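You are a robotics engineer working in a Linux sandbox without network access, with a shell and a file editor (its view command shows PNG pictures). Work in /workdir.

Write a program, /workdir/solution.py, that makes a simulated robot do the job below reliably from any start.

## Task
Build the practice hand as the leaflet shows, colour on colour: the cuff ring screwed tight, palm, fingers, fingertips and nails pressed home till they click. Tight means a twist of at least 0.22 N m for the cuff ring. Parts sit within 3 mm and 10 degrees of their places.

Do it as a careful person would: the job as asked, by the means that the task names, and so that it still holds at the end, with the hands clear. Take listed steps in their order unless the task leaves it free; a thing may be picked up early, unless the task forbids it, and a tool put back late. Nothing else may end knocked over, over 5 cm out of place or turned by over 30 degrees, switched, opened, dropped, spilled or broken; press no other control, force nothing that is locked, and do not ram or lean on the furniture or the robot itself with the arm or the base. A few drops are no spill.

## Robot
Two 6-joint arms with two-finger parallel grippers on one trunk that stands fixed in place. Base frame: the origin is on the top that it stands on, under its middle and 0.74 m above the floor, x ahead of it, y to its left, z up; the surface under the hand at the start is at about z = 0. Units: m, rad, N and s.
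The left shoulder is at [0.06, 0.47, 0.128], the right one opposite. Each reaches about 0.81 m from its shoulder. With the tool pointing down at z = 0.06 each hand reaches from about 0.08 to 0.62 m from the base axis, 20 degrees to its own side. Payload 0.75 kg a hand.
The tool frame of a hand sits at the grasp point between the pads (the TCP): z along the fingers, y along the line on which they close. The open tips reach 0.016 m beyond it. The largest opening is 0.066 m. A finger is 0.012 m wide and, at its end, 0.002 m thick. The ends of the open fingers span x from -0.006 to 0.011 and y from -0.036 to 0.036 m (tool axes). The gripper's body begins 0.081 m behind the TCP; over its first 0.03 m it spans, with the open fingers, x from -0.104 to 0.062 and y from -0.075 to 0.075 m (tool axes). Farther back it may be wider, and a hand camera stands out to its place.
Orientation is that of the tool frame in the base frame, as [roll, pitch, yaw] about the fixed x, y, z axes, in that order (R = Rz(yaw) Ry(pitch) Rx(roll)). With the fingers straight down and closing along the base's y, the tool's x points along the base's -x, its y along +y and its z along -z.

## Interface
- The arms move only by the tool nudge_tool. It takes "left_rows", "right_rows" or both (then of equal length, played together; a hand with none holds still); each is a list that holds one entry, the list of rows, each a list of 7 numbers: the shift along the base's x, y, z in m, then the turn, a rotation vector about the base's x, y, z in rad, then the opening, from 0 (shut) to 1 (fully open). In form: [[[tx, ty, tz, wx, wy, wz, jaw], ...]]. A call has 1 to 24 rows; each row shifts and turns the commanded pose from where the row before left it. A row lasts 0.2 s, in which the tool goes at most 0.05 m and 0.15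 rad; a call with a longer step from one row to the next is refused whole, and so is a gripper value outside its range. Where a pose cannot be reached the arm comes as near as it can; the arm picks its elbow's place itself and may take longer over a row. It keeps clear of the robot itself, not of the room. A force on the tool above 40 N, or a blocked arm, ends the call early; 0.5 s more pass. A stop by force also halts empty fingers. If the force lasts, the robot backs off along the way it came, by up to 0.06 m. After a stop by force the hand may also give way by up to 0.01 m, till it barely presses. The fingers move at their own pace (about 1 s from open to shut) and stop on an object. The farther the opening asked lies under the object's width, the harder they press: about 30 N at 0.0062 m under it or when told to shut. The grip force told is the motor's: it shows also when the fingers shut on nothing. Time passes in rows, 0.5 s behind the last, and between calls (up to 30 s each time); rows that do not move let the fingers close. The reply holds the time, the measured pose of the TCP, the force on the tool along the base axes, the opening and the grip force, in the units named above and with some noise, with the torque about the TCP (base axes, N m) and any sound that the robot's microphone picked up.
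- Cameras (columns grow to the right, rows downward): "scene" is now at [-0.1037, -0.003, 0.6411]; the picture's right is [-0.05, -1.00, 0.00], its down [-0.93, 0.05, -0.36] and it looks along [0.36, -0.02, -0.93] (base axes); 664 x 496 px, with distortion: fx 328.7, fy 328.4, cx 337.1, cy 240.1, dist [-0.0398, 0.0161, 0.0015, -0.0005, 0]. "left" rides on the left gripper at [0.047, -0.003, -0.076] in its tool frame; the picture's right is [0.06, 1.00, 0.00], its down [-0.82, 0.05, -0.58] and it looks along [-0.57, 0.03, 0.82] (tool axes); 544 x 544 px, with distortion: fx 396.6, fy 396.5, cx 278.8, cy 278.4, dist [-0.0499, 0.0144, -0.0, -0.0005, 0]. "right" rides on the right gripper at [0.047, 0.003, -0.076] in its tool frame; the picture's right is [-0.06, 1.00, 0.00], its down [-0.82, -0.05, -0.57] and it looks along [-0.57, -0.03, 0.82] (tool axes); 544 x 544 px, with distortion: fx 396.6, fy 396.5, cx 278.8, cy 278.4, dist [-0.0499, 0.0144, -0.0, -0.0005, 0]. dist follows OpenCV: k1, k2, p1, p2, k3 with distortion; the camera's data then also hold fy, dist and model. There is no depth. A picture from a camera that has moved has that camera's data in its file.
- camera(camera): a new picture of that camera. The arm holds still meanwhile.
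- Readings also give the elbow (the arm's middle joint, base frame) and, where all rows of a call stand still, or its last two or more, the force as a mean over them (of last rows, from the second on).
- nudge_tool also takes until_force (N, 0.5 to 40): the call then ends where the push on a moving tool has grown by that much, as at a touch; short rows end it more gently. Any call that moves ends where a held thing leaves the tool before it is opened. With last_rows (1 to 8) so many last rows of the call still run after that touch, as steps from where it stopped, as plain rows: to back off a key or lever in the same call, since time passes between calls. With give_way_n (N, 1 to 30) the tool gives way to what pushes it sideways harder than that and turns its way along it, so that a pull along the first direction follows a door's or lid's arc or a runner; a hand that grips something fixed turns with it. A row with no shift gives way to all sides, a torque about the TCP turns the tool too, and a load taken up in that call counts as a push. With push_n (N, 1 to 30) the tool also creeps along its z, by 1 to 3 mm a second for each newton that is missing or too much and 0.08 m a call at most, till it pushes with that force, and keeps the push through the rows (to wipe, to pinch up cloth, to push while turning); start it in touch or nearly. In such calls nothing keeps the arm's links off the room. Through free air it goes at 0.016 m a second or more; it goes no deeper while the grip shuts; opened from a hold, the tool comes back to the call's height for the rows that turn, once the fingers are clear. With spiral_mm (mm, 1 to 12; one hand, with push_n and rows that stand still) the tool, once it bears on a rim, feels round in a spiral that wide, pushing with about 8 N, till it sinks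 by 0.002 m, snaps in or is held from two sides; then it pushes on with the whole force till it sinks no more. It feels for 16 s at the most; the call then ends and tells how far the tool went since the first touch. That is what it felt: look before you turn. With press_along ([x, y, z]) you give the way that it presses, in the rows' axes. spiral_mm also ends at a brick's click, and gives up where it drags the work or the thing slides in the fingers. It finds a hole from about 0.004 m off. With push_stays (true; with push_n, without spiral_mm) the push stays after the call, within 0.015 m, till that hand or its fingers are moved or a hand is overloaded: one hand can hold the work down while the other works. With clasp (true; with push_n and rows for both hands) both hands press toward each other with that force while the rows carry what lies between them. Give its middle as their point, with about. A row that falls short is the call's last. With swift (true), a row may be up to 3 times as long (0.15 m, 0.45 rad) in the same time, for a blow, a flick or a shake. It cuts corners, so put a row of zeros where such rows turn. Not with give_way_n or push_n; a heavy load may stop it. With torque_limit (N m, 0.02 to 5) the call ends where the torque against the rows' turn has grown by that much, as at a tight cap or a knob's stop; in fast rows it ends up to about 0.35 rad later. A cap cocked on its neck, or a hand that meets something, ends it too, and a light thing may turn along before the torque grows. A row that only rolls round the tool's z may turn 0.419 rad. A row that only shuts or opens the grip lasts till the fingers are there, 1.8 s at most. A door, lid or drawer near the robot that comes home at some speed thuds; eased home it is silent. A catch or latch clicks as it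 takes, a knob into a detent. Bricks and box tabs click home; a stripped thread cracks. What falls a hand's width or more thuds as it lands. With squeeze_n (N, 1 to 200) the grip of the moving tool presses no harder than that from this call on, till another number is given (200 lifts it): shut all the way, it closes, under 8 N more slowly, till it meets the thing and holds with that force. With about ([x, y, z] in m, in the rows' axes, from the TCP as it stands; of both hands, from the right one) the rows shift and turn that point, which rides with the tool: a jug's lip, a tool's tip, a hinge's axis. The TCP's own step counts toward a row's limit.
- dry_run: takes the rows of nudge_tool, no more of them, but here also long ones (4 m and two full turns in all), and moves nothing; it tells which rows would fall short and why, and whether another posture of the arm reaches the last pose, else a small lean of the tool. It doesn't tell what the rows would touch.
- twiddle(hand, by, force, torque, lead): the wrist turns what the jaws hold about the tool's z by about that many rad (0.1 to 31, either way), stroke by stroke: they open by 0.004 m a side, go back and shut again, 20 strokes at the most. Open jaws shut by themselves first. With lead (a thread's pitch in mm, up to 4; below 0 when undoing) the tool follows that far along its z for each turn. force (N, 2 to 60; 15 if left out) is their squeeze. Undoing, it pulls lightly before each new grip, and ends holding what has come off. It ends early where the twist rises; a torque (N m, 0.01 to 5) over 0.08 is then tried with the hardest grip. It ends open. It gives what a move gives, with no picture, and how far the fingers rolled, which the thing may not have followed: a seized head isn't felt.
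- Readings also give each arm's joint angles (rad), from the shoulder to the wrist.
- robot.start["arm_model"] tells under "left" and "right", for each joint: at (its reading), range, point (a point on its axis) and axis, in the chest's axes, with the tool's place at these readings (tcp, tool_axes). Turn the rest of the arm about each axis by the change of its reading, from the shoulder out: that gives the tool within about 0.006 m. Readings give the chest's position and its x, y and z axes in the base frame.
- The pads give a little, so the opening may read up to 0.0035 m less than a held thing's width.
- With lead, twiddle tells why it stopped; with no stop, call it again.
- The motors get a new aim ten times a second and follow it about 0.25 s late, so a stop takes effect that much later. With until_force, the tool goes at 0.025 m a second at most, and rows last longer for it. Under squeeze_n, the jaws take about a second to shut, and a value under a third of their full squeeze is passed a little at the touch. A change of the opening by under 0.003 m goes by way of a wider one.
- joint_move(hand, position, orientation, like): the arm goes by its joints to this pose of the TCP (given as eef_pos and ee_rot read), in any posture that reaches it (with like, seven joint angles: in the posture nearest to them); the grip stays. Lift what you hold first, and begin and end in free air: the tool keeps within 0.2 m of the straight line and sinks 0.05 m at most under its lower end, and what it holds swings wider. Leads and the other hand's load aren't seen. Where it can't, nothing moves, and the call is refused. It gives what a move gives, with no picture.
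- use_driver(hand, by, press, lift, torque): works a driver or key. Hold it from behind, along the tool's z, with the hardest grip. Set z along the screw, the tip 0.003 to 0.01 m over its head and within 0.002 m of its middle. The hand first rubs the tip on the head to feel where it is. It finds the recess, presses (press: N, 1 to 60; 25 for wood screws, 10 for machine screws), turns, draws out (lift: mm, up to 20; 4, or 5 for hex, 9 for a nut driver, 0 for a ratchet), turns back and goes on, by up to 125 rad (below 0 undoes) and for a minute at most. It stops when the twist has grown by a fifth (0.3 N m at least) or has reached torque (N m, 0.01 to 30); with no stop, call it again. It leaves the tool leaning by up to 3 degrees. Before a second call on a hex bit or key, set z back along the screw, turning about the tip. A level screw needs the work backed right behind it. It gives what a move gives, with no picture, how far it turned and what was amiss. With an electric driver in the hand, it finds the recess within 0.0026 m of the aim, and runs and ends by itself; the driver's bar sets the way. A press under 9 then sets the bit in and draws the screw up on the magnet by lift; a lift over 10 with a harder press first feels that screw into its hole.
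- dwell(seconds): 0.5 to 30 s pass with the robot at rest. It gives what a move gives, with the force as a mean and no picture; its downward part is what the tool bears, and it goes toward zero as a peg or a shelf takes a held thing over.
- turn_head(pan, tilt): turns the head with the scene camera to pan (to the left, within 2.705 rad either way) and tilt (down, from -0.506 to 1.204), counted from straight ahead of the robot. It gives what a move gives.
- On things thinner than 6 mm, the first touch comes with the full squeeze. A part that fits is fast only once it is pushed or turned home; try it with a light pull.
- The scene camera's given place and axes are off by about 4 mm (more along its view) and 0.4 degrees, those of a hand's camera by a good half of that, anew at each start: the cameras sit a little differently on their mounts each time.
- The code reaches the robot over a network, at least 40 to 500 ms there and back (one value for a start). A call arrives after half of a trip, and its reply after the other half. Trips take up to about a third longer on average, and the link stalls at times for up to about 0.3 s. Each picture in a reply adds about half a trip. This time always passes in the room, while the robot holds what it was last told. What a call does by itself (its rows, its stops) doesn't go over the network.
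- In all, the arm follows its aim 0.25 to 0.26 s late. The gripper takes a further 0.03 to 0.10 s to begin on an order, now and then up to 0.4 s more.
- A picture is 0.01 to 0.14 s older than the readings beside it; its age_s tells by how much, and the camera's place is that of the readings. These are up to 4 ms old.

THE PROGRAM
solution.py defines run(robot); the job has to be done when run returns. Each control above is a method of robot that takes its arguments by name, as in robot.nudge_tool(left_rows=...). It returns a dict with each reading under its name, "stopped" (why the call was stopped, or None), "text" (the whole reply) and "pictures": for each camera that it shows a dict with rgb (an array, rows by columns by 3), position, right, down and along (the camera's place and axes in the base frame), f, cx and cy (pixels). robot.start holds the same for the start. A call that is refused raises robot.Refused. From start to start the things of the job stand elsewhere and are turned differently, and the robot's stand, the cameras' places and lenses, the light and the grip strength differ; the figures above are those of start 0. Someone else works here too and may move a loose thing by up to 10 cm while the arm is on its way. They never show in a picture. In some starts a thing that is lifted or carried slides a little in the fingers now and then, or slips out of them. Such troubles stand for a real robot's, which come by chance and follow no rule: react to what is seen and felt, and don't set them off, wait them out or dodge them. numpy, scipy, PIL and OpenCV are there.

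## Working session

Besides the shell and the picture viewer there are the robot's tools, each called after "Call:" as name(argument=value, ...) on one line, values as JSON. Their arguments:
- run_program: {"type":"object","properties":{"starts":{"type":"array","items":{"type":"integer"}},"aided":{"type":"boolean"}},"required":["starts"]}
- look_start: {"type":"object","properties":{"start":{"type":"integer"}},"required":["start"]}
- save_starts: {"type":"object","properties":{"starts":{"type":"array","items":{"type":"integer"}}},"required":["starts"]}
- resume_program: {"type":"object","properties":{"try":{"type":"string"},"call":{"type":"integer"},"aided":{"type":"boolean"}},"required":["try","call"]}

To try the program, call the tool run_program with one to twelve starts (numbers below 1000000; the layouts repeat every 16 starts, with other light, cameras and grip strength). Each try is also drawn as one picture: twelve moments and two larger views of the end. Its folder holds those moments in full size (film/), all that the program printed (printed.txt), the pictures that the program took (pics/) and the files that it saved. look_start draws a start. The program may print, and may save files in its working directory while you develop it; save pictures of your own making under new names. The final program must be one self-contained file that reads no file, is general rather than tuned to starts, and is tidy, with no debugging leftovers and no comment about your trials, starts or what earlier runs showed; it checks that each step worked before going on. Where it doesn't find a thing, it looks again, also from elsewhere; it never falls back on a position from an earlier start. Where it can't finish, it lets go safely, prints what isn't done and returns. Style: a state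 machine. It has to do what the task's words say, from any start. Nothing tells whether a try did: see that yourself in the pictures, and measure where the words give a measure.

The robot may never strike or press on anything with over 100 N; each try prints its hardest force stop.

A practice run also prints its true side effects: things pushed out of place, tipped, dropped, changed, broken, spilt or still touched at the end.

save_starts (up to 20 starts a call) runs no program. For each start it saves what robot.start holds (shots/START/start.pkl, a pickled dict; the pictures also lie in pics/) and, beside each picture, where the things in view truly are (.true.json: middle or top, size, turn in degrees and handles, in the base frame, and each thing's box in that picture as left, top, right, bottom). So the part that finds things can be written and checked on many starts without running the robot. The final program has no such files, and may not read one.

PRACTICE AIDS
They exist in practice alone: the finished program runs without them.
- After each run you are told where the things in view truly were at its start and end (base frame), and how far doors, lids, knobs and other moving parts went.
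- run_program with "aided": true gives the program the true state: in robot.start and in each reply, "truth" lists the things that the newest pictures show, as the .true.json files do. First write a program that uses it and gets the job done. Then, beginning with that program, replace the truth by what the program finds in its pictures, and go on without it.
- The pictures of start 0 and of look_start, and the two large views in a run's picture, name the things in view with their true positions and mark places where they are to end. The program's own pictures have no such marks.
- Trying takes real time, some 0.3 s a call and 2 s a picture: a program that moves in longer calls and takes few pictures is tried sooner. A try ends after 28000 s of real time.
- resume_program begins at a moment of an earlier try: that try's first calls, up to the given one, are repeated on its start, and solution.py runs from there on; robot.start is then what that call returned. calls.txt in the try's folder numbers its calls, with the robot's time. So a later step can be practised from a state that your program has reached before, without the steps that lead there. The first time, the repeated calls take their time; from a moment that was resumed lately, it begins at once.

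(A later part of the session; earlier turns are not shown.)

```bash
cd /workdir && ls runs/048_start1034 | head -20; for s in 1037 1026 1034 1039 1031 1025 1027 1038; do echo == $s; python3 lg.py 048_start$s -b 2>&1 | cut -c1-170 | grep -v "^$" | head -30; done 2>&1 | head -150
```

```text
calls.txt
cp_0074.pkl
cp_0089.pkl
cp_0116.pkl
cp_0151.pkl
cp_0172.pkl
cp_0195.pkl
cp_0220.pkl
cp_0245.pkl
cp_0340.pkl
cp_0371.pkl
cp_0399.pkl
cp_0432.pkl
cp_0471.pkl
cp_0505.pkl
cp_0539.pkl
cp_0566.pkl
cp_0596.pkl
cp_0624.pkl
cp_0656.pkl
== 1037
#0 READY finding the parts
  RESPIN 9 base [  0.11  -0.15   0.1    0.02   0.17 177.07]
#76 TURN_BASE finding the parts
#94 APPROACH the wrist l 0.3 L12 b180
    let_go TRUE wrist [0,0,0,0] tilt 0
#125 APPROACH the ring r 5.7 L0 b40
    let_go TRUE ring [0,0,4,-8] tilt 0
#165 SCREW the ring
#188 SCREW the ring
#211 SCREW the ring
   [225 nudge_tool] stopped in row 6 (right hand): the torque grew by the amount asked; RESET
#235 APPROACH the palm r 0 L0 b0
    let_go TRUE palm [0,1,0,-1] tilt 0
#304 APPROACH the purple finger l 1.1 L12 b0
    let_go no truth
#332 APPROACH the red finger l 2.3 L12 b170
    let_go TRUE red finger [0,1,0,-1] tilt 0
#360 APPROACH the blue finger l 1.2 L24 b350
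    let_go TRUE blue finger [0,0,0,0] tilt 0
#386 APPROACH the green finger l 0.7 L12 b0
    let_go TRUE green finger [0,0,0,-1] tilt 0
#414 APPROACH the yellow finger l 2 L12 b0
    let_go TRUE yellow finger [0,1,0,-1] tilt 0
#444 APPROACH the green tip l 1.1 L24 b180
    let_go TRUE green tip [0,0,1,-2] tilt 0
#471 APPROACH the purple tip l 1.4 L12 b0
    let_go no truth
#502 APPROACH the blue tip l 6 L24 b150 ->(0.11,0.15)
    let_go TRUE blue tip [-68,166,-200,-135] tilt 0
#527 APPROACH the blue tip l 1.1 L24 b180
== 1026
#0 READY finding the parts
#80 TURN_BASE finding the parts
#95 APPROACH the wrist l 0.3 L12 b0
    let_go TRUE wrist [0,0,0,0] tilt 0
#123 APPROACH the ring l 5.9 L0 b340
    let_go TRUE ring [0,0,4,150] tilt 0
#161 SCREW the ring
#183 SCREW the ring
#206 SCREW the ring
   [222 nudge_tool] stopped in row 6 (left hand): the torque grew by the amount asked; RESET
#232 APPROACH the palm l 0 L0 b180
    let_go TRUE palm [-1,2,0,0] tilt 0
#259 APPROACH the purple finger r 1.2 L24 b0
    let_go no truth
#308 APPROACH the red finger r 0.6 L12 b0
    let_go TRUE red finger [-1,1,0,0] tilt 0
#334 APPROACH the green finger l 0.9 L24 b180
    let_go TRUE green finger [-1,0,0,-1] tilt 0
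#368 APPROACH the blue finger l 1 L12 b180
    let_go TRUE blue finger [-1,0,0,-1] tilt 0
#399 APPROACH the yellow finger r 1.1 L24 b0
    let_go TRUE yellow finger [-2,1,0,0] tilt 0
#441 APPROACH the purple tip l 1.4 L12 b0
    let_go no truth
#473 APPROACH the blue tip r 1.2 L24 b0
    let_go TRUE blue tip [-1,1,1,-1] tilt 0
#500 APPROACH the green tip r 2.8 L12 b20
    let_go TRUE green tip [-1,1,1,0] tilt 0
#530 APPROACH the yellow tip r 1.3 L12 b0
   [559 nudge_tool] heard: pop
== 1034
#0 READY finding the parts
    run missing [] bad [('red finger',[8.1,-1.7,-0.5],-1,0),('red tip',[7,-1,0],-1,0),('wrist',[7.2,0.6,-0.5],0,0),('yellow tip',[8.2,-0.2,0],-1,0),('green finger',[7.7,0
#74 TURN_BASE finding the parts
#89 APPROACH the wrist l 0.3 L12 b0
    let_go TRUE wrist [0,0,0,0] tilt 0
#116 APPROACH the ring r 5.7 L0 b10
    let_go TRUE ring [0,0,4,-115] tilt 0
#151 SCREW the ring
#172 SCREW the ring
#195 SCREW the ring
   [210 nudge_tool] stopped in row 8 (right hand): the torque grew by the amount asked; RESET
#220 APPROACH the palm r 7.9 L55 b90 ->(0.07,-0.24)
    let_go TRUE palm [-311,-138,-62,79] tilt 0
#245 APPROACH the palm r 0.1 L12 b0
the palm: the palm does not go in
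#327 RECOVER the palm
    let_go TRUE palm [-134,227,-62,68] tilt 0
#340 APPROACH the palm l 0 L0 b180
    let_go TRUE palm [-1,1,0,-1] tilt 0
#371 APPROACH the purple finger l 1.9 L24 b0
  SLID 386 purple finger [-0.2,-0.3,0.5,6.7,-0.3,9.2]
the purple finger: the left arm is at the end of a joint
#386 RECOVER the purple finger
    let_go no truth
#399 APPROACH the purple finger r 1.3 L24 b0
  SLID 417 purple finger [0.4,-0.2,4.6,2.9,-1.7,4.7]
    let_go no truth
#432 APPROACH the blue finger r 1.1 L24 b0
    let_go TRUE blue finger [0,-1,0,0] tilt 0
#471 APPROACH the green finger l 1 L24 b350
== 1039
#0 READY finding the parts
  RESPIN 9 base [ 0.03 -0.05 -0.02  0.08 -0.08 87.21]
    run missing [] bad [('red nail',[5.9,3.7,2.3],2,0),('blue nail',[5.5,3.8,2.2],1,0),('yellow nail',[7.2,3.7,2.3],0,0)]
#78 TURN_BASE finding the parts
#96 APPROACH the wrist l 0.4 L12 b180
    let_go TRUE wrist [0,0,0,1] tilt 0
#124 APPROACH the ring r 5.7 L0 b220
    let_go TRUE ring [1,-1,4,-82] tilt 0
#166 SCREW the ring
#189 SCREW the ring
#212 SCREW the ring
   [228 nudge_tool] stopped in row 10 (right hand): the torque grew by the amount asked; RESET
#238 APPROACH the palm r 0 L0 b180
    let_go TRUE palm [-1,2,0,1] tilt 0
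#265 APPROACH the purple finger l 1.2 L24 b0
    let_go no truth
#301 APPROACH the blue finger l 0.9 L12 b0
    let_go TRUE blue finger [-1,1,0,0] tilt 0
#328 APPROACH the yellow finger r 1.7 L0 b180
    let_go TRUE yellow finger [-2,0,0,1] tilt 0
#361 APPROACH the green finger l 0.8 L12 b0
    let_go TRUE green finger [-1,0,0,1] tilt 0
#390 APPROACH the red finger l 6.1 L35 b190 ->(0.12,-0.19)
    let_go TRUE red finger [91,-190,-112,122] tilt 0
#415 APPROACH the red finger r 0.7 L12 b0
    let_go TRUE red finger [-2,-1,0,1] tilt 0
#446 APPROACH the purple tip r 8.2 L55 b330 ->(0.12,-0.24)
    let_go no truth
#473 APPROACH the purple tip r 1.6 L12 b0
    let_go no truth
== 1031
#0 READY finding the parts
  RESPIN 9 base [ -0.09  -0.1    0.02   0.09  -0.03 -82.06]
#76 TURN_BASE finding the parts
#93 TURN_BASE the base
#108 TURN_BASE the base
#124 APPROACH the wrist l 0.3 L12 b180
    let_go TRUE wrist [0,0,0,0] tilt 0
#155 APPROACH the ring r 7.4 L15 b280
   [163 nudge_tool] right hand out of reach,approached as far as the arm can: row 1 (row 1: the arm would meet the robot's body; short by 0.012 m and 0.035 rad)
the ring: the right arm would meet the robot
#164 RECOVER the ring
#169 APPROACH the ring r 7.6 L15 b220
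    let_go TRUE ring [0,0,4,-2] tilt 0
#207 SCREW the ring
#229 SCREW the ring
#255 SCREW the ring
   [268 nudge_tool] stopped in row 6 (right hand): the torque grew by the amount asked; RESET
#288 APPROACH the palm r 0 L0 b0
    let_go TRUE palm [0,2,0,0] tilt 0
#315 APPROACH the red finger l 0.6 L12 b180
   [353 nudge_tool] heard: pop
    let_go TRUE red finger [0,1,0,-1] tilt 0
#359 APPROACH the green finger l 1.5 L24 b0
    let_go TRUE green finger [0,0,0,-1] tilt 0
#389 APPROACH the purple finger l 1 L12 b180
```

```bash
cd /workdir && cat lg.py; cat tt.py
```

```text
"""lg.py RUN [from to] [-v]: a compact view of a log"""
import sys,re,glob
a=[x for x in sys.argv[1:] if x[0]!='-']; v='-v' in sys.argv; b='-b' in sys.argv
lo,hi=(int(a[1]),int(a[2])) if len(a)>2 else (0,99999); n=0
for l in open(glob.glob(f'/workdir/runs/{a[0]}/log.txt')[0]):
    m=re.match(r'(?:#|  look |  recognise |  RESPIN |  SLID |   \[|    (?:settle|lower|press|draw_out|roll|push|grip) )(\d+)',l)
    if m: n=int(m.group(1))
    if not lo<=n<=hi: continue
    l=re.sub(r' ?stops so far: \d+, the hardest at \d+ N','',l.rstrip())
    if re.match(r'   \[\d+ \w+\]$',l): continue
    if not v:
        if re.match(r'#\d+ (CHOOSE|GRASP|CARRY|PUT|LET_GO|SURVEY)|  recognise|    roll|    settle|    screw|    press|    push|    grip|.* is in place|   \[\d+ nudge_tool\] heard: snap$',l): continue
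        if l.startswith('  look') and ('FAIL' not in l or b): continue
        if l.startswith('    run missing [] bad []'): continue
        if b and re.match(r'    (lower|draw_out|lift True|move_base)',l): continue
        if l.startswith('  look'): l=l.split(' d[')[0]
    print(re.sub(r'-0\.0\b|(?<=\d)\.0\b',lambda m:'0' if m.group(0)[0]=='-' else '',l).replace(', ',',').replace('; the commanded pose is now the measured one','')[:170])
"""tt.py RUNGLOB: true seating errors logged at let_go"""
import glob,re,sys,numpy as np
R={}
for g in sys.argv[1:]:
  for f in sorted(glob.glob(f'/workdir/runs/{g}/log.txt')):
    last={}
    for l in open(f):
        m=re.search(r'TRUE (.*?) \[(.*?)\] tilt (\S+)',l)
        if m: last[m[1]]=[float(x) for x in m[2].split(',')]+[float(m[3])]
    for n,v in last.items():
        if np.abs(v[:3]).max()<8: R.setdefault(n.split()[-1],[]).append((f.split('/')[-2],n,v))
for k,L in R.items():
    V=np.array([x[2] for x in L]); print(k,len(L),'rms',np.sqrt((V**2).mean(0)).round(1),'max',np.abs(V).max(0))
    if k!='ring': print('   ',[(a,n,v[3]) for a,n,v in L if abs(v[3])>3 or np.abs(v[:3]).max()>2])
```

```bash
cd /workdir && for s in 1037 1026 1034 1039 1031 1025 1027 1038 1024 1030; do echo == $s; python3 lg.py 048_start$s -b 2>&1 | grep -v "let_go\|APPROACH.*L[0-9]* b[0-9]*$\|SCREW\|TURN_BASE\|READY\|torque grew\|RESPIN 9\|run missing" | cut -c1-150; done 2>&1 | head -150
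```

```text
== 1037
#502 APPROACH the blue tip l 6 L24 b150 ->(0.11,0.15)
#616 SHIFT_BOARD the red tip
   [629 nudge_tool] stopped in row 2 (right hand): the held thing left the tool; RESET
the purple nail: the right arm was stopped: stopped in row 2 (right hand): the held thing left the tool
#629 RECOVER the purple nail
#646 APPROACH the purple nail r 10.2 L90 b90 ->(0.02,-0.00)
    touch_ground [0,-0.7,2.1,-0.3,0.2,0] low 10.7
  SLID 661 purple nail [-4,0.4,-1.6,-0.2,-1.4,1.4]
#661 HAND_OVER the purple nail
the purple nail: the other hand does not get hold of it
#703 RECOVER the purple nail
  SLID 763 green nail [-4,0.4,1.5,-0.6,-6.9,0]
#855 APPROACH the purple nail r 12.4 L90 b90 ->(0.02,-0.00)
    touch_ground [0.4,-0.2,3.8,-0.2,0.1,-0.1] low -0.2
#870 HAND_OVER the purple nail
the purple nail: the left arm is at the end of a joint
#904 RECOVER the purple nail
#909 FINISH the purple nail
The hand is built.
== 1026
   [559 nudge_tool] heard: pop
   [566 nudge_tool] right hand out of reach,approached as far as the arm can: row 1 (row 1: the arm can't take that pose from this posture; short by 0
#569 PRESS the yellow tip
#590 PRESS the yellow tip
#633 SHIFT_BOARD the red tip
the red nail: the left arm finds no free way
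#766 RECOVER the red nail
the red nail: the left arm finds no free way
#793 RECOVER the red nail
the red nail: the left arm finds no free way
#821 RECOVER the red nail
#836 APPROACH the red nail l 6.3 L-12 b180
#871 FINISH the red nail
The hand is built.
clearing the hands: the left arm finds no free way
== 1034
#220 APPROACH the palm r 7.9 L55 b90 ->(0.07,-0.24)
the palm: the palm does not go in
#327 RECOVER the palm
  SLID 386 purple finger [-0.2,-0.3,0.5,6.7,-0.3,9.2]
the purple finger: the left arm is at the end of a joint
#386 RECOVER the purple finger
  SLID 417 purple finger [0.4,-0.2,4.6,2.9,-1.7,4.7]
  SLID 488 green finger [1.4,0.1,2.1,-0.1,1.4,0.5]
#719 SHIFT_BOARD the red tip
the blue nail: the blue nail does not go in
#849 RECOVER the blue nail
the blue nail: the blue nail is not where it was
#909 RECOVER the blue nail
#1023 APPROACH the blue nail r 35.8 L85 b83 ->(0.13,-0.14)
#1026 RAKE the blue nail
    touch_ground [-0.6,-0.7,0,-0.2,0.2,0] low 3.4
#1069 APPROACH the blue nail r 21.2 L90 b90 ->(0.01,-0.00)
    touch_ground [-0.4,0.9,2.9,0,0.1,0.1] low -0.6
#1083 HAND_OVER the blue nail
#1153 FINISH the blue nail
The hand is built.
== 1039
#390 APPROACH the red finger l 6.1 L35 b190 ->(0.12,-0.19)
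#446 APPROACH the purple tip r 8.2 L55 b330 ->(0.12,-0.24)
#620 SHIFT_BOARD the red tip
   [694 nudge_tool] stopped in row 2 (right hand): the held thing left the tool; RESET
the blue nail: the right arm was stopped: stopped in row 2 (right hand): the held thing left the tool
#694 RECOVER the blue nail
#805 FINISH the red nail
The hand is built.
== 1031
   [163 nudge_tool] right hand out of reach,approached as far as the arm can: row 1 (row 1: the arm would meet the robot's body; short by 0.012 m and 
the ring: the right arm would meet the robot
#164 RECOVER the ring
   [353 nudge_tool] heard: pop
#638 SHIFT_BOARD the red tip
#794 FINISH the red nail
The hand is built.
== 1025
  SLID 155 ring [0.2,0,2.6,-0.1,0.7,-0.1]
#442 APPROACH the red tip r 2.3 L-15 b0
  SLID 459 red tip [0,0,-0.4,-0.1,-0.4,0.2]
  SLID 462 red tip [-0.4,0.2,-0.7,-0.4,-1.8,-0.1]
#586 SHIFT_BOARD the yellow tip
#662 APPROACH the blue nail r 8.1 L16 b180 ->(0.05,-0.03)
#778 FINISH the red nail
The hand is built.
== 1027
#378 APPROACH the green finger l 16 L66 b280 ->(0.36,0.35)
the green finger: the green finger is not where it was
#383 RECOVER the green finger
#400 APPROACH the green finger l 16.7 L66 b270 ->(0.36,0.35)
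#606 SHIFT_BOARD the red tip
#733 APPROACH the red nail r 7.4 L16 b0 ->(-0.10,-0.03)
#811 FINISH the red nail
The hand is built.
== 1038
  SLID 267 purple finger [0.1,0.3,0.5,-0.4,-1.2,9.2]
  SLID 269 purple finger [0.7,0,3.1,0,0.3,0]
  SLID 421 purple tip [0.1,0.1,-0.4,1.9,-1,3.1]
  SLID 423 purple tip [-0.2,0.1,2,0.3,3.4,-0.2]
#432 APPROACH the yellow tip l 7.7 L-68 b90
  RESPIN 436 yellow tip [  0.16   0.03  -0.24 167.5    1.78   0.37]
#494 APPROACH the yellow tip l 10.7 L60 b80 ->(0.05,0.17)
  RESPIN 497 yellow tip [  -0.03    0.02    0.09 -179.29   -1.96    0.37]
#497 APPROACH the yellow tip l 10.4 L60 b260 ->(0.05,0.17)
the yellow tip: the yellow tip is not where it was
#527 RECOVER the yellow tip
  RESPIN 536 yellow tip [ -0.58   0.04   0.06   0.08  -0.26 179.09]
  SLID 581 red tip [0.6,0,1.3,-0.1,-2.5,-0.3]
#595 SHIFT_BOARD the red tip
   [719 nudge_tool] heard: thud stopped in row 16 (right hand): the held thing left the tool; RESET
the yellow nail: the right arm was stopped: stopped in row 16 (right hand): the held thing left the tool
#719 RECOVER the yellow nail
#778 APPROACH the yellow nail r 15 L90 b90 ->(0.02,-0.00)
    touch_ground [0.5,-0.3,4,-0.2,-0.1,0.1] low -0.6
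#794 HAND_OVER the yellow nail
#829 FINISH the yellow nail
The hand is built.
== 1024
  SLID 148 ring [-0.4,-0.1,-1.6,0.1,-0.2,0]
#589 SHIFT_BOARD the red tip
#743 FINISH the red nail
The hand is built.
== 1030
  SLID 336 purple finger [1.9,0.1,3.1,-0.5,2.3,0.1]
  SLID 366 blue finger [0,-0.1,0.1,3,-0.1,11.2]
#619 SHIFT_BOARD the red tip
#783 FINISH the red nail
The hand is built.
```

```bash
cd /workdir && python3 lg.py 048_start1037 853 910 -v | cut -c1-200 | tail -60; tail -5 runs/048_start1037/printed.txt
```

```text
  look 855 r ok |red nail m0.46 n155 d[-0.6,0.5,0.3,-0.2,0,1.2]
    let_go TRUE red nail [0,2,-1,0] tilt 1
#855 CHOOSE the red nail
#855 APPROACH the purple nail r 12.4 L90 b90 ->(0.02,-0.00)
  look 858 r ok |purple nail m0.69 n97 d[0.8,-0.8,-0.7,-0.9,-0.5,-0.4]
  look 858 r ok |purple nail m0.68 n96 d[0,0.1,-0.1,-0.2,-0.2,0]
#858 GRASP the purple nail
  look 860 r ok |purple nail m0.67 n116 d[0.5,-0.2,-0.3,-0.2,-0.3,-0.1]
    settle 863 [-0.3,0.3,-0.4]
    touch_ground [0.4,-0.2,3.8,-0.2,0.1,-0.1] low -0.2
    grip 867 w11.6 f33
  look 870 r ok |purple nail m0.67 n97 d[0.1,-1.1,-0.1,0.4,1,0.4]
    lift True in hand [1.8,-0.1,-3.7,-0.7,-0.3,-0.3] w11.6
#870 HAND_OVER the purple nail
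  look 872 r ok |purple nail m0.64 n94 d[0,-0.1,0.1,-0.2,0,0.1]
  look 876 l ok |purple nail m0.46 n113 d[-0.3,2.6,-4.8,0,3.9,3.3]
  look 878 l ok |purple nail m0.45 n133 d[0.6,0.8,-0.8,0.1,1,0.9]
    settle 884 [-0.8,-1.3,1]
    grip 885 w1.7 f33
  look 891 l ok |purple nail m0.78 n105 d[1.6,-0.2,0.8,0.3,-4.2,-1.5]
#891 CARRY the purple nail l 1.2 L32 b180
  look 893 l ok |purple nail m0.73 n122 d[-0.1,-0.1,-0.1,0,-0.1,0]
  look 893 l ok |purple nail m0.74 n87 d[-0.1,-0.1,-0.2,0,-0.1,0] |purple tip m0.76 n169 d[-0.4,0,-0.8,0.2,0.1,-0.4]
#893 PUT the purple nail
  look 895 l ok |purple nail m0.76 n85 d[-0.1,-0.1,-0.2,-0.1,0.1,0]
  look 895 l ok |purple nail m0.76 n120 d[-0.1,-0.1,-0.1,0,0,0] |purple tip m0.70 n188 d[0,-0.2,-0.9,0.1,0.1,-0.2]
    settle 897 [-0.3,-0.4,-0.5]
    lower 898 off [-0.2,0,7.8,-0.7,-0.1,0] F [7,-10,6] w1.7
    push 899 off [2.8,0.7,6.8,-0.8,-0.9,0.2] F [5,-7,5] w1.7 lag [0.2,0.3,0.5,1,0.2,0.2]
    push 900 off [4.8,0.9,3.6,-0.5,-1.8,0.4] F [4,-8,10] w1.7 lag [0.2,0.6,0.2,1.1,0.3,0.1]
    press 900 off [4.8,0.9,3.6,-0.5,-1.8,0.4] F [4,-8,10] w1.7
   [901 nudge_tool] heard: snap
    push 901 off [5.8,1.7,1.8,-0.2,-2.9,0.3] F [-2,-1,5] w1.7 lag [0.5,0.9,0.3,1.5,0.2,0.2]
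    press 901 off [5.8,1.7,1.8,-0.2,-2.9,0.3] F [-2,-1,5] w1.7
#901 LET_GO the purple nail
the purple nail: the left arm is at the end of a joint
#904 RECOVER the purple nail
#906 SURVEY the purple nail
    run missing [] bad [('base',[0.3,3.3,-6.5],-2,0),('wrist',[-0.7,3.4,-6.5],-1,0)]
#909 CHOOSE the purple nail
#909 FINISH the purple nail
The hand is built.
 seated 18 owed 0 tight True {'the wrist': 0, 'the ring': 0, 'the palm': 0, 'the purple finger': 0, 'the red finger': 0, 'the blue finger': 0, 'the green finger': 0, 'the yellow finger': 0, 'the green tip': 0, 'the purple tip': 0, 'the blue tip': 1, 'the yellow tip': 0, 'the red tip': 0, 'the purple nail': 4, 'the blue nail': 0, 'the green nail': 0, 'the yellow nail': 0, 'the red nail': 0, 'clearing the hands': 28} 909 calls 2188 s
```

View /workdir/runs/048_start1037/film.png

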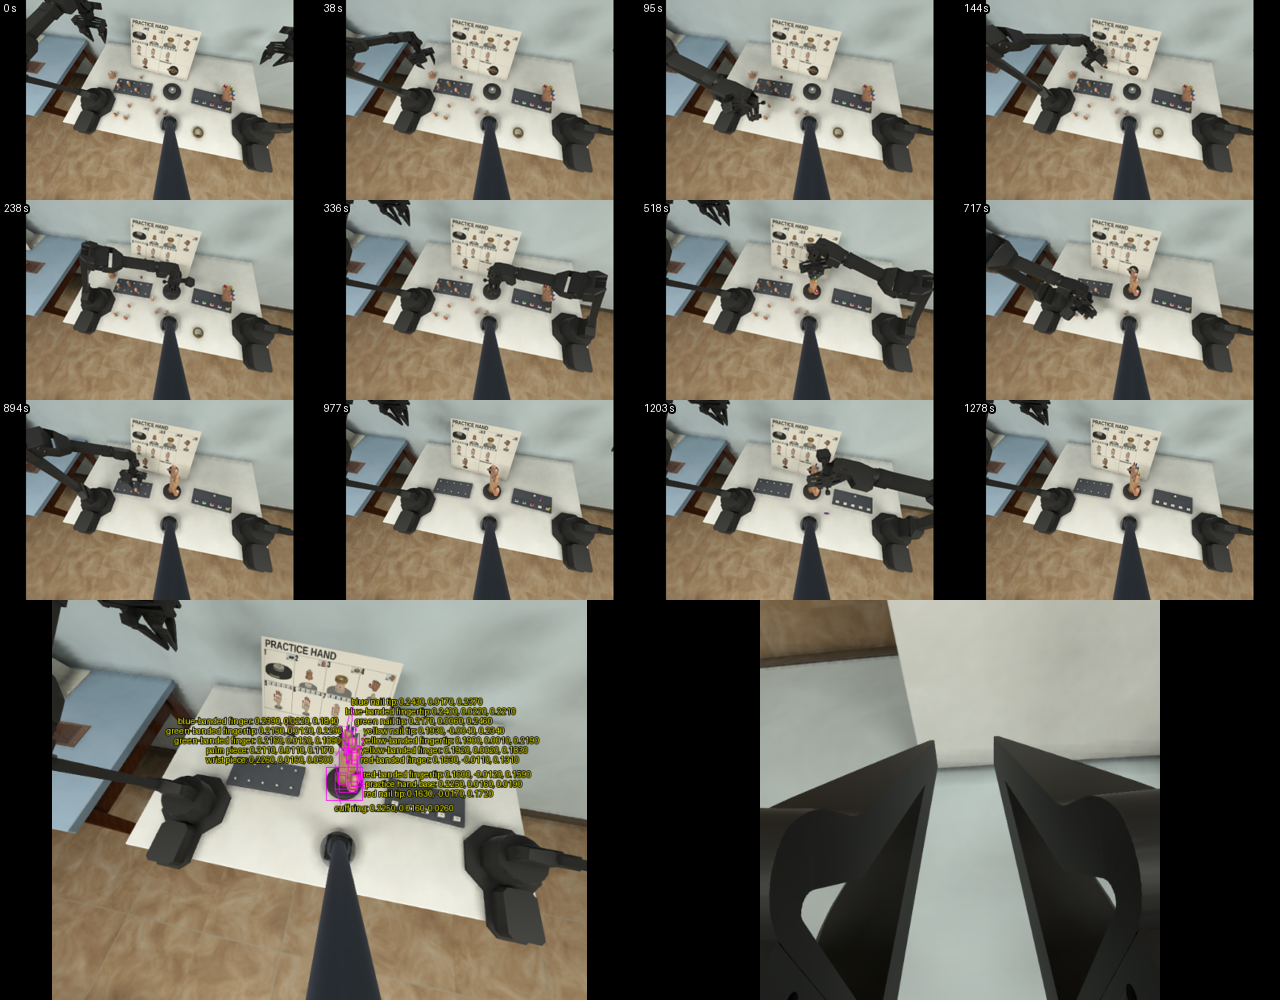

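```bash
cd /workdir && python3 lg.py 048_start1026 735 875 | cut -c1-200 | tail -70; tail -8 runs/048_start1026/calls.txt | cut -c1-200
```

```text
    lift True in hand [0.9,1.8,-0.4,-3,0.1,-3.4] w2.4
    lower 743 off [0.3,0.1,4.8,-0.8,0.3,0.1] F [1,-8,7] w2.4
    let_go TRUE yellow nail [1,1,-1,-2] tilt 1
#753 APPROACH the red nail l 0.3 L16 b0
    lift True in hand [-0.1,-1.8,0.7,2.6,-0.2,-2.2] w2.7
the red nail: the left arm finds no free way
#766 RECOVER the red nail
    lower 775 off [-0.1,-0.1,0.4,-0.1,0.1,0.2] F [1,0,2] w2.7
    let_go TRUE red nail [216,161,-143,55] tilt 0
#780 APPROACH the red nail l 2.8 L16 b0
    lift True in hand [0.5,-1.8,0.2,2.7,0,-1.8] w3
the red nail: the left arm finds no free way
#793 RECOVER the red nail
    lower 803 off [-0.3,0.3,-1.1,0.1,-0.1,-0.1] F [1,0,7] w3
    let_go TRUE red nail [216,161,-143,55] tilt 0
#808 APPROACH the red nail l 5.3 L16 b0
    lift True in hand [-0.1,-1.8,0.7,2.6,-0.3,-2.2] w2.7
the red nail: the left arm finds no free way
#821 RECOVER the red nail
    lower 831 off [0,0.4,-0.9,0.1,0,-0.5] F [0,0,9] w2.7
    let_go TRUE red nail [216,161,-143,54] tilt 0
#836 APPROACH the red nail l 6.3 L-12 b180
  look 842 l FAIL |red nail m0.36 n165
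    lift True in hand [-0.6,1.7,-0.6,-1.8,-0.5,-2.8] w3
    lower 861 off [-0.5,0.3,4.7,-0.6,0.5,0] F [0,-10,6] w3
  look 871 l FAIL |red nail m0.21 n163
    let_go TRUE red nail [-1,1,0,0] tilt 1
#871 FINISH the red nail
The hand is built.
clearing the hands: the left arm finds no free way
866 1292.0 s nudge_tool
867 1293.0 s nudge_tool
868 1294.3 s nudge_tool
869 1295.3 s nudge_tool
870 1296.7 s nudge_tool
871 1296.9 s camera
872 1298.3 s nudge_tool
873 1299.7 s nudge_tool
```

View /workdir/runs/048_start1026/film.png

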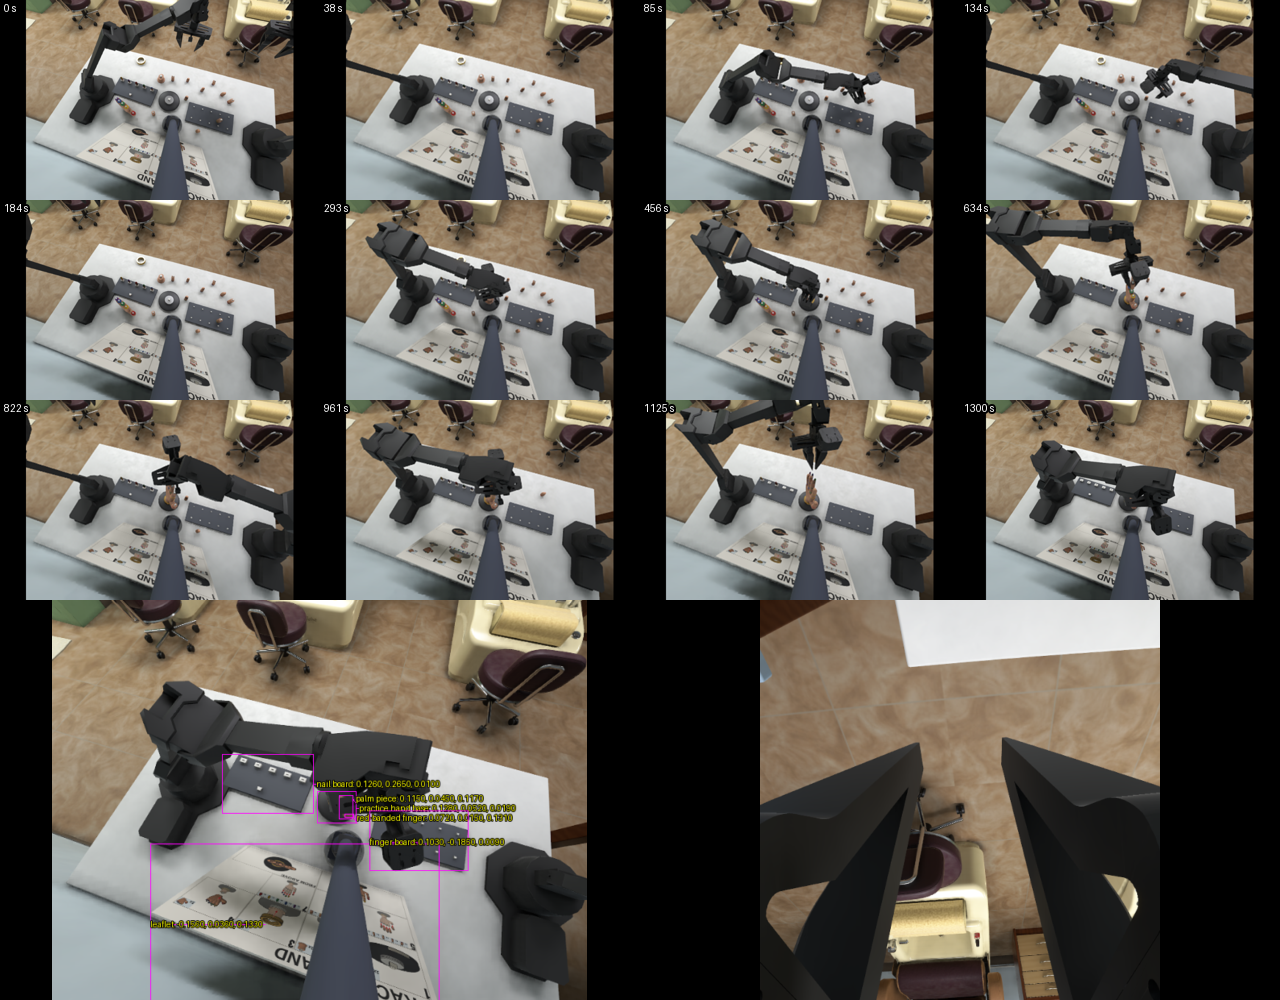

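```bash
cd /workdir && cat src/i_move.py src/f_space.py
```

```text
# ---------------------------------------------------------------- getting about

SIGHT = np.array([-0.44, 0.0, 0.9])         # a line of sight between the open jaws, in the tool's frame


def travel(world, arm, goal, jaw=None):
    """Takes the arm round everything to these joint readings."""
    if leeway(goal) < -0.05:
        raise Unreachable(f"the {arm.side} arm does not reach there")
    width = arm.width if jaw is None else max(arm.width, jaw * OPENING)
    for _ in range(3):
        path = Space(world, arm, load=arm.held, at_once=True).route(arm.q, goal, width)
        if path is None:
            raise Unreachable(f"the {arm.side} arm finds no free way")
        arm.follow([q for q in path for _ in range(2)][:-1], jaw=jaw, pace=0.75)
        if np.abs(arm.q - goal).max() < 2.5 * DEG:
            return
        arm.sync()
    raise Trouble(f"the {arm.side} arm does not get where it should")


def is_parked(arm):
    return np.abs(arm.q - PARKED).max() < 0.1


def park(world, arm):
    if not is_parked(arm):
        travel(world, arm, PARKED)


def withdraw(world, arm):
    """Opens the jaws a little and takes them back from whatever they are at."""
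    if is_parked(arm):
        return
    arm.relax()
    arm.grip(loosened(arm.width))
    ways = [back_off(arm.T, 0.04), shifted(arm.T, 0.04 * UP), shifted(arm.T, -0.04 * arm.T[:3, 2])]
    strain = Space(world, arm, at_once=True).strain([np.array(ways)], [arm.width])
    if strain.min() < np.inf:
        arm.go(ways[strain.argmin()], pace=0.4)


def take_turn(world, arm):
    """One arm works at a time."""
    for other in world.arms:
        if other is not arm:
            park(world, other)


def viewpoint(world, point, distance, arms, shun=(), leave_out=()):
    """An arm and its joint readings for a clear look at the point, not from the bearings to be shunned."""
    bearing, lean, far = (a.ravel() for a in np.meshgrid(BEARINGS[::2], np.array([0, 10, 22, 35]) * DEG,
                                                         distance * np.array([1, 1.2, 1.5])))
    turn, best = leaning(bearing, lean), (np.inf, None, None)
    for arm in arms:
        space = Space(world, arm)
        eye = point - far[:, None] * (turn @ SIGHT)
        T = pose(eye - turn @ arm.eye[:3, 3], turn)
        q = arm.joints_at(T)
        cost = (space.strain([T, shifted(T, -0.015 * UP)], [OPENING]) + 3 * np.abs(lean - 10 * DEG)
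                + 5 * (far / distance - 1) + 0.8 * np.nan_to_num(sweep(q, arm.q)) + 1.5 * is_parked(arm))
        ray = np.linspace(np.broadcast_to(point, eye.shape), eye, 12, axis=1)[:, 2:]
        cost += 3 * (Space(world, arm, leave_out).room(ray, 0.012) < 0)
        for seen in shun:
            cost += 4 * np.clip(1 - np.abs(wrap(bearing - seen)) / (100 * DEG), 0, 1)
        if cost.min() < best[0]:
            best = cost.min(), arm, q[cost.argmin()]
    if best[1] is None:
        raise Unreachable("no arm can look there")
    return best[1:]


def look_at(world, point, distance, arms=None, shun=(), leave_out=()):
    shun = list(shun)
    for _ in range(3):
        arm, q = viewpoint(world, point, distance, arms or world.arms, shun, leave_out)
        try:
            take_turn(world, arm)
            travel(world, arm, q, jaw=1.0)
            return arm.picture()
        except Unreachable:
            shun.append(heading((arm.pose_at(q) @ arm.eye)[:3, 2]))
    raise Unreachable("no arm can look there")
# ---------------------------------------------------------------- keeping clear

PLENTY = 0.03           # room beyond this is not measured
WIDE_BERTH = 0.016      # the room kept while travelling
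PARKED = np.array([0.0, -0.3, 1.5, 0.0, 1.8, 0.0])
TIGHTEST = -0.003       # the margins may be used up by this much where there is no other way


def packed(x0, x1, y0, y1, z0, z1, radius=16):
    """Balls (middle, radius) that fill a box."""
    axes = [np.linspace(a + 0.8 * radius, b - 0.8 * radius, int(np.ceil((b - a) / (1.7 * radius))))
            for a, b in ((x0, x1), (y0, y1), (z0, z1))]
    middles = np.stack(np.meshgrid(*axes), -1).reshape(-1, 3)
    return np.c_[middles, np.full(len(middles), radius)] * MM


GRIPPER = np.r_[packed(-30, 26, -75, 75, -111, -84), np.array([(52, 0, -83, 12)]) * MM,
                packed(-102, -50, -24, 24, -136, -88), packed(-60, -20, -20, 20, -150, -110, 24),
                np.array([(0, 0, z, 36) for z in (-130, -160, -195)]) * MM]


def shut_jaw():
    table, points = np.array(DIM["jaw"]), []
    for z in (15.6, 10, 4, -3, -10, -19, -29, -40, -52, -66):
        x0, x1, inner, outer = (np.interp(-z, -table[:, 0], column) for column in table.T[1:])
        points += [(x, y, z) for x in (x0, (x0 + x1) / 2, x1) for y in (inner, outer)]
    return np.array(points) * MM


SHUT_JAW = shut_jaw()


def jaw_points(width):
    """Points all over both jaws, for one opening or many."""
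    points = SHUT_JAW + np.asarray(width)[..., None, None] * (0, 0.5, 0)
    return np.concatenate([points, points * (1, -1, 1)], -2)


def limb_balls(joints):
    """Middles and radii of balls along the upper arm and the forearm."""
    shoulder, elbow, wrist = (joints[..., k, None, :] for k in (0, 2, 3))
    up, out = np.array([0.55, 0.75, 1.0])[:, None], np.arange(1, 8)[:, None] / 8
    return (np.concatenate([shoulder + up * (elbow - shoulder), elbow + out * (wrist - elbow)], -2),
            np.array([45, 45, 62, 50, 36, 36, 38, 40, 38, 40]) * MM)


def from_segment(points, a, b):
    t = np.clip(((points - a) * (b - a)).sum(-1) / ((b - a) ** 2).sum(-1), 0, 1)
    return norm(points - a - t[..., None] * (b - a))


def blocks_of(shape, T):
    return [(T @ pose(block[:3]), block[3:6], block[6]) for block in shape.blocks]


def post(x, y, radius, low, high):
    return pose([x, y, (low + high) / 2]), (radius, radius, (high - low) / 2), radius


class Obstacles:
    """Blocks with rounded upright edges, each given by its pose, half sizes and that radius."""

    def __init__(self, blocks):
        T = np.array([block[0] for block in blocks])
        half, self.radius = np.array([block[1] for block in blocks]), np.array([block[2] for block in blocks])
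        self.turn, self.core = T[:, :3, :3], half - self.radius[:, None] * (1, 1, 0)
        self.origin = np.einsum("ki,kij->kj", T[:, :3, 3], self.turn)
        extent = np.einsum("kij,kj->ki", np.abs(self.turn), half)
        self.low, self.high = T[:, :3, 3] - extent, T[:, :3, 3] + extent

    def room(self, points, radii, plenty=PLENTY):
        """For each set of balls, the least gap to a block."""
        reach = np.max(radii) + plenty
        near = (points.min(1)[:, None] - reach < self.high) & (points.max(1)[:, None] + reach > self.low)
        room, pairs = np.full(len(points), plenty), np.argwhere(near.all(-1))
        for start in range(0, len(pairs), 1000):
            n, k = pairs[start:start + 1000].T
            x, y, z = np.moveaxis(np.abs(points[n] @ self.turn[k] - self.origin[k, None]) - self.core[k, None], -1, 0)
            flat = outside(x, y) - self.radius[k, None]
            np.minimum.at(room, n, (outside(flat, z) - radii).min(1))
        return room

    def hand_room(self, T, widths):
        room = self.room(carry(T, GRIPPER[:, :3]), GRIPPER[:, 3] + 0.004)
        for width in widths:
            room = np.minimum(room, self.room(carry(T, jaw_points(width)), 0.001))
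        return room


def outside(a, b):
    return np.sqrt(np.maximum(a, 0) ** 2 + np.maximum(b, 0) ** 2) + np.minimum(np.maximum(a, b), 0)


def furniture(world):
    """The table, the camera's pole and the arms' feet, with the margin that the robot itself keeps."""
    blocks = [(pose([0.2, 0, -0.1]), (2, 2, 0.1), 0),
              (pose([-0.06, 0, 0.25], rot_y(-19 * DEG)), (0.034, 0.034, 0.42), 0.034),
              post(0, 0, 0.062, 0, 0.05), post(0.006, 0, 0.044, 0, 0.1)]
    for arm in world.arms:
        x, y, _ = arm.shoulder
        blocks += [post(x, y, 0.114, 0, 0.089), post(x, y, 0.06, 0, 0.17),
                   (pose([x - 0.12, y, 0.04]), (0.09, 0.085, 0.04), 0.01)]
    return blocks


class Space(Obstacles):
    """The room that one arm has, with what it holds, among all but the things left out.
    Unless it is to move at once, the other arm will be parked by then."""

    def __init__(self, world, arm, leave_out=(), more=(), load=None, at_once=False):
        self.arm, self.load = arm, None
        blocks = furniture(world) + list(more) + world.strangers + sum(world.ghosts.values(), [])
        for thing in world.things.values():
            if thing not in leave_out and arm not in thing.chain():
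                blocks += blocks_of(thing.shape, thing.place)
        for other in world.arms:
            if other is not arm:
                T, joints, _ = links(other.shoulder, other.q + other.offsets if at_once else PARKED)
                balls = np.r_[np.column_stack(limb_balls(joints)), np.c_[carry(T, GRIPPER[:, :3]), GRIPPER[:, 3]],
                              [np.r_[carry(T, (0, 0, -0.035)), 0.055]]]
                blocks += [post(x, y, r, z - r, z + r) for x, y, z, r in balls]
        super().__init__(blocks)
        if load is not None:
            points = carry(load.T, load.shape.points)
            self.load = points[np.unique(np.round(points / 0.008), axis=0, return_index=True)[1]]

    def room_at(self, q, widths):
        """The room at each of these joint readings, with the jaws open by each of the widths."""
        arm = self.arm
        T, joints, _ = links(arm.shoulder, q + arm.offsets)
        T = T @ arm.flange
        middles, radii = limb_balls(joints)
        room = np.minimum(self.hand_room(T, widths), self.room(middles, radii + 0.004))
        if self.load is not None:
            room = np.minimum(room, self.room(carry(T, self.load), 0.001))
        balls, radii = carry(T, GRIPPER[:-3, :3]), GRIPPER[:-3, 3]
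        shoulder, elbow, wrist = (joints[:, k, None] for k in (0, 2, 3))
        own = np.minimum(from_segment(balls, shoulder, elbow) - 0.045, from_segment(balls, elbow, wrist) - 0.036)
        return np.min([room, 3 * (own - radii).min(1)] + [sweep(q, refused) - 0.012 for refused in arm.refusals], 0)

    def strain(self, poses, widths):
        """How awkward each way is: it leads through the poses in the first axis. Infinite if there is none."""
        shape = poses[0].shape[:-2]
        widths = np.array([np.broadcast_to(width, shape).ravel() for width in widths])
        q = self.arm.joints_at(np.reshape(poses, (len(poses), -1, 4, 4)))
        free = leeway(q).min(0)
        room = np.where((free > -0.02) & (np.ptp(q, axis=0).max(-1) < 1.2), PLENTY, -1)
        for stage in q:
            left = room > TIGHTEST
            if left.any():
                room[left] = np.minimum(room[left], self.room_at(stage[left], widths[:, left]))
        cost = (pinch(room) + 1.5 * np.clip(1 - free / 0.25, 0, 1) ** 2 + 12 * np.clip(0.75 - free / 0.08, 0, 1)
                + 0.4 * np.sin(np.nan_to_num(q[0, :, 3])) ** 2)
        return cost.reshape(shape)

    def free_roll(self, T):
        """The ends of the longest roll that the open hand can make at this pose, as joint readings, or None."""
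        q = np.tile(self.arm.joints_at(T), (59, 1))
        q[:, 5] = np.linspace(-2.9, 2.9, len(q))
        if leeway(q).min() < 0.02:
            return None
        blocked = np.flatnonzero(np.r_[True, self.room_at(q, [OPENING]) < 0.003, True])
        k = np.diff(blocked).argmax()
        return q[[blocked[k], blocked[k + 1] - 2]] if np.diff(blocked)[k] > 6 else None

    def roomy(self, q, width, ends):
        """Where these joint readings keep a wide berth, or a narrower one near the tight ends."""
        needed = np.min([min(room - 0.002, WIDE_BERTH / 2) + 0.08 * sweep(q, end) for end, room in ends], 0)
        return self.room_at(q, [width]) >= np.minimum(needed, WIDE_BERTH)

    def clear(self, a, b, width, ends):
        return self.roomy(np.linspace(a, b, int(sweep(a, b) / 0.014) + 2), width, ends).all()

    def way_out(self, q, width):
        """Joint readings along the best straight way from a tight place into the open, never getting tighter."""
        T, far = self.arm.pose_at(q), np.arange(0, 0.1, 0.005)
        ways = np.array([UP, UP - T[:3, 2], -T[:3, 2]] + [UP + slope * level(a) for slope in (0.4, 2.5) for a in SPINS])
        paths = self.arm.joints_at(shifted(T, far[:, None] * (ways / norm(ways)[:, None])[:, None]))
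        room = self.room_at(np.nan_to_num(paths).reshape(-1, 6), [width]).reshape(len(ways), -1)
        room = np.minimum(room, 0.75 * WIDE_BERTH)
        fine = (room > room[:, :1] - 0.001) & (leeway(paths) > -0.05) & (np.abs(paths - q).max(-1) < 0.8)
        merit = np.where(np.cumprod(fine, 1), room - 0.03 * far, -1)
        way, end = np.unravel_index(merit.argmax(), merit.shape)
        return list(paths[way, end:0:-5][::-1])

    def route(self, start, goal, width):
        """Joint readings that lead from start to goal round everything, or None."""
        leaving, arriving = self.way_out(start, width), self.way_out(goal, width)[::-1] + [goal]
        between = self.open_route(([start] + leaving)[-1], arriving[0], width)
        return between and leaving + between + arriving[1:]

    def open_route(self, start, goal, width):
        ends = list(zip((start, goal), self.room_at(np.array([start, goal]), [width])))
        if self.clear(start, goal, width, ends):
            return [goal]
        random, nodes = np.random.default_rng(0), []
        for q in (start, goal):
            T = self.arm.pose_at(q)
            ways = -T[:3, 2], (UP - T[:3, 2]) / 2, UP, 0.4 * UP - level(q[0])
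            nodes += [self.arm.joints_at(shifted(T, far * way)) for far in (0.03, 0.07, 0.12, 0.2) for way in ways]
            nodes += [np.r_[q[0], lift, elbow, q[3:]] for lift, elbow in ((-0.5, 1.7), (-0.1, 1.2), (-0.8, 1.5))]
        for count in (30, 150):
            nodes = np.array(nodes)
            nodes = nodes[leeway(nodes) > 0]
            a, b = nodes[random.integers(len(nodes), size=(2, count))]
            nodes = np.r_[nodes, a + random.random((count, 6)) * (b - a) + random.normal(size=(count, 6)) * 0.12]
            nodes = nodes[leeway(nodes) > 0]
            path = self.search(np.r_[[start, goal], nodes[self.roomy(nodes, width, ends)]], width, ends)
            if path:
                return path
        return None

    def search(self, nodes, width, ends):
        """The shortest way from the first node to the second; links are checked only once they are wanted."""
        lengths, checked = sweep(nodes[:, None], nodes) + 0.08, set()
        for _ in range(250):
            before = dijkstra(lengths, indices=1, return_predecessors=True)[1]
            if before[0] < 0:
                break
            path = [0]
            while path[-1] != 1:
                path.append(before[path[-1]])
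            for a, b in zip(path, path[1:]):
                if (a, b) not in checked and not self.clear(nodes[a], nodes[b], width, ends):
                    lengths[a, b] = lengths[b, a] = np.inf
                    break
                checked.add((a, b))
            else:
                return list(nodes[path[1:]])
        return None


def pinch(room):
    cost = 3 * np.clip(1 - room / 0.007, 0, 1) ** 2 + 0.4 * np.clip(1 - room / 0.02, 0, 1)
    return np.where(room > TIGHTEST, cost + 10 * np.minimum(room, 0) / TIGHTEST, np.inf)


def sweep(a, b):
    """Roughly how far the hand's farthest point goes between two sets of joint angles."""
    return norm((a - b) * (0.55, 0.55, 0.45, 0.2, 0.22, 0.11))
```

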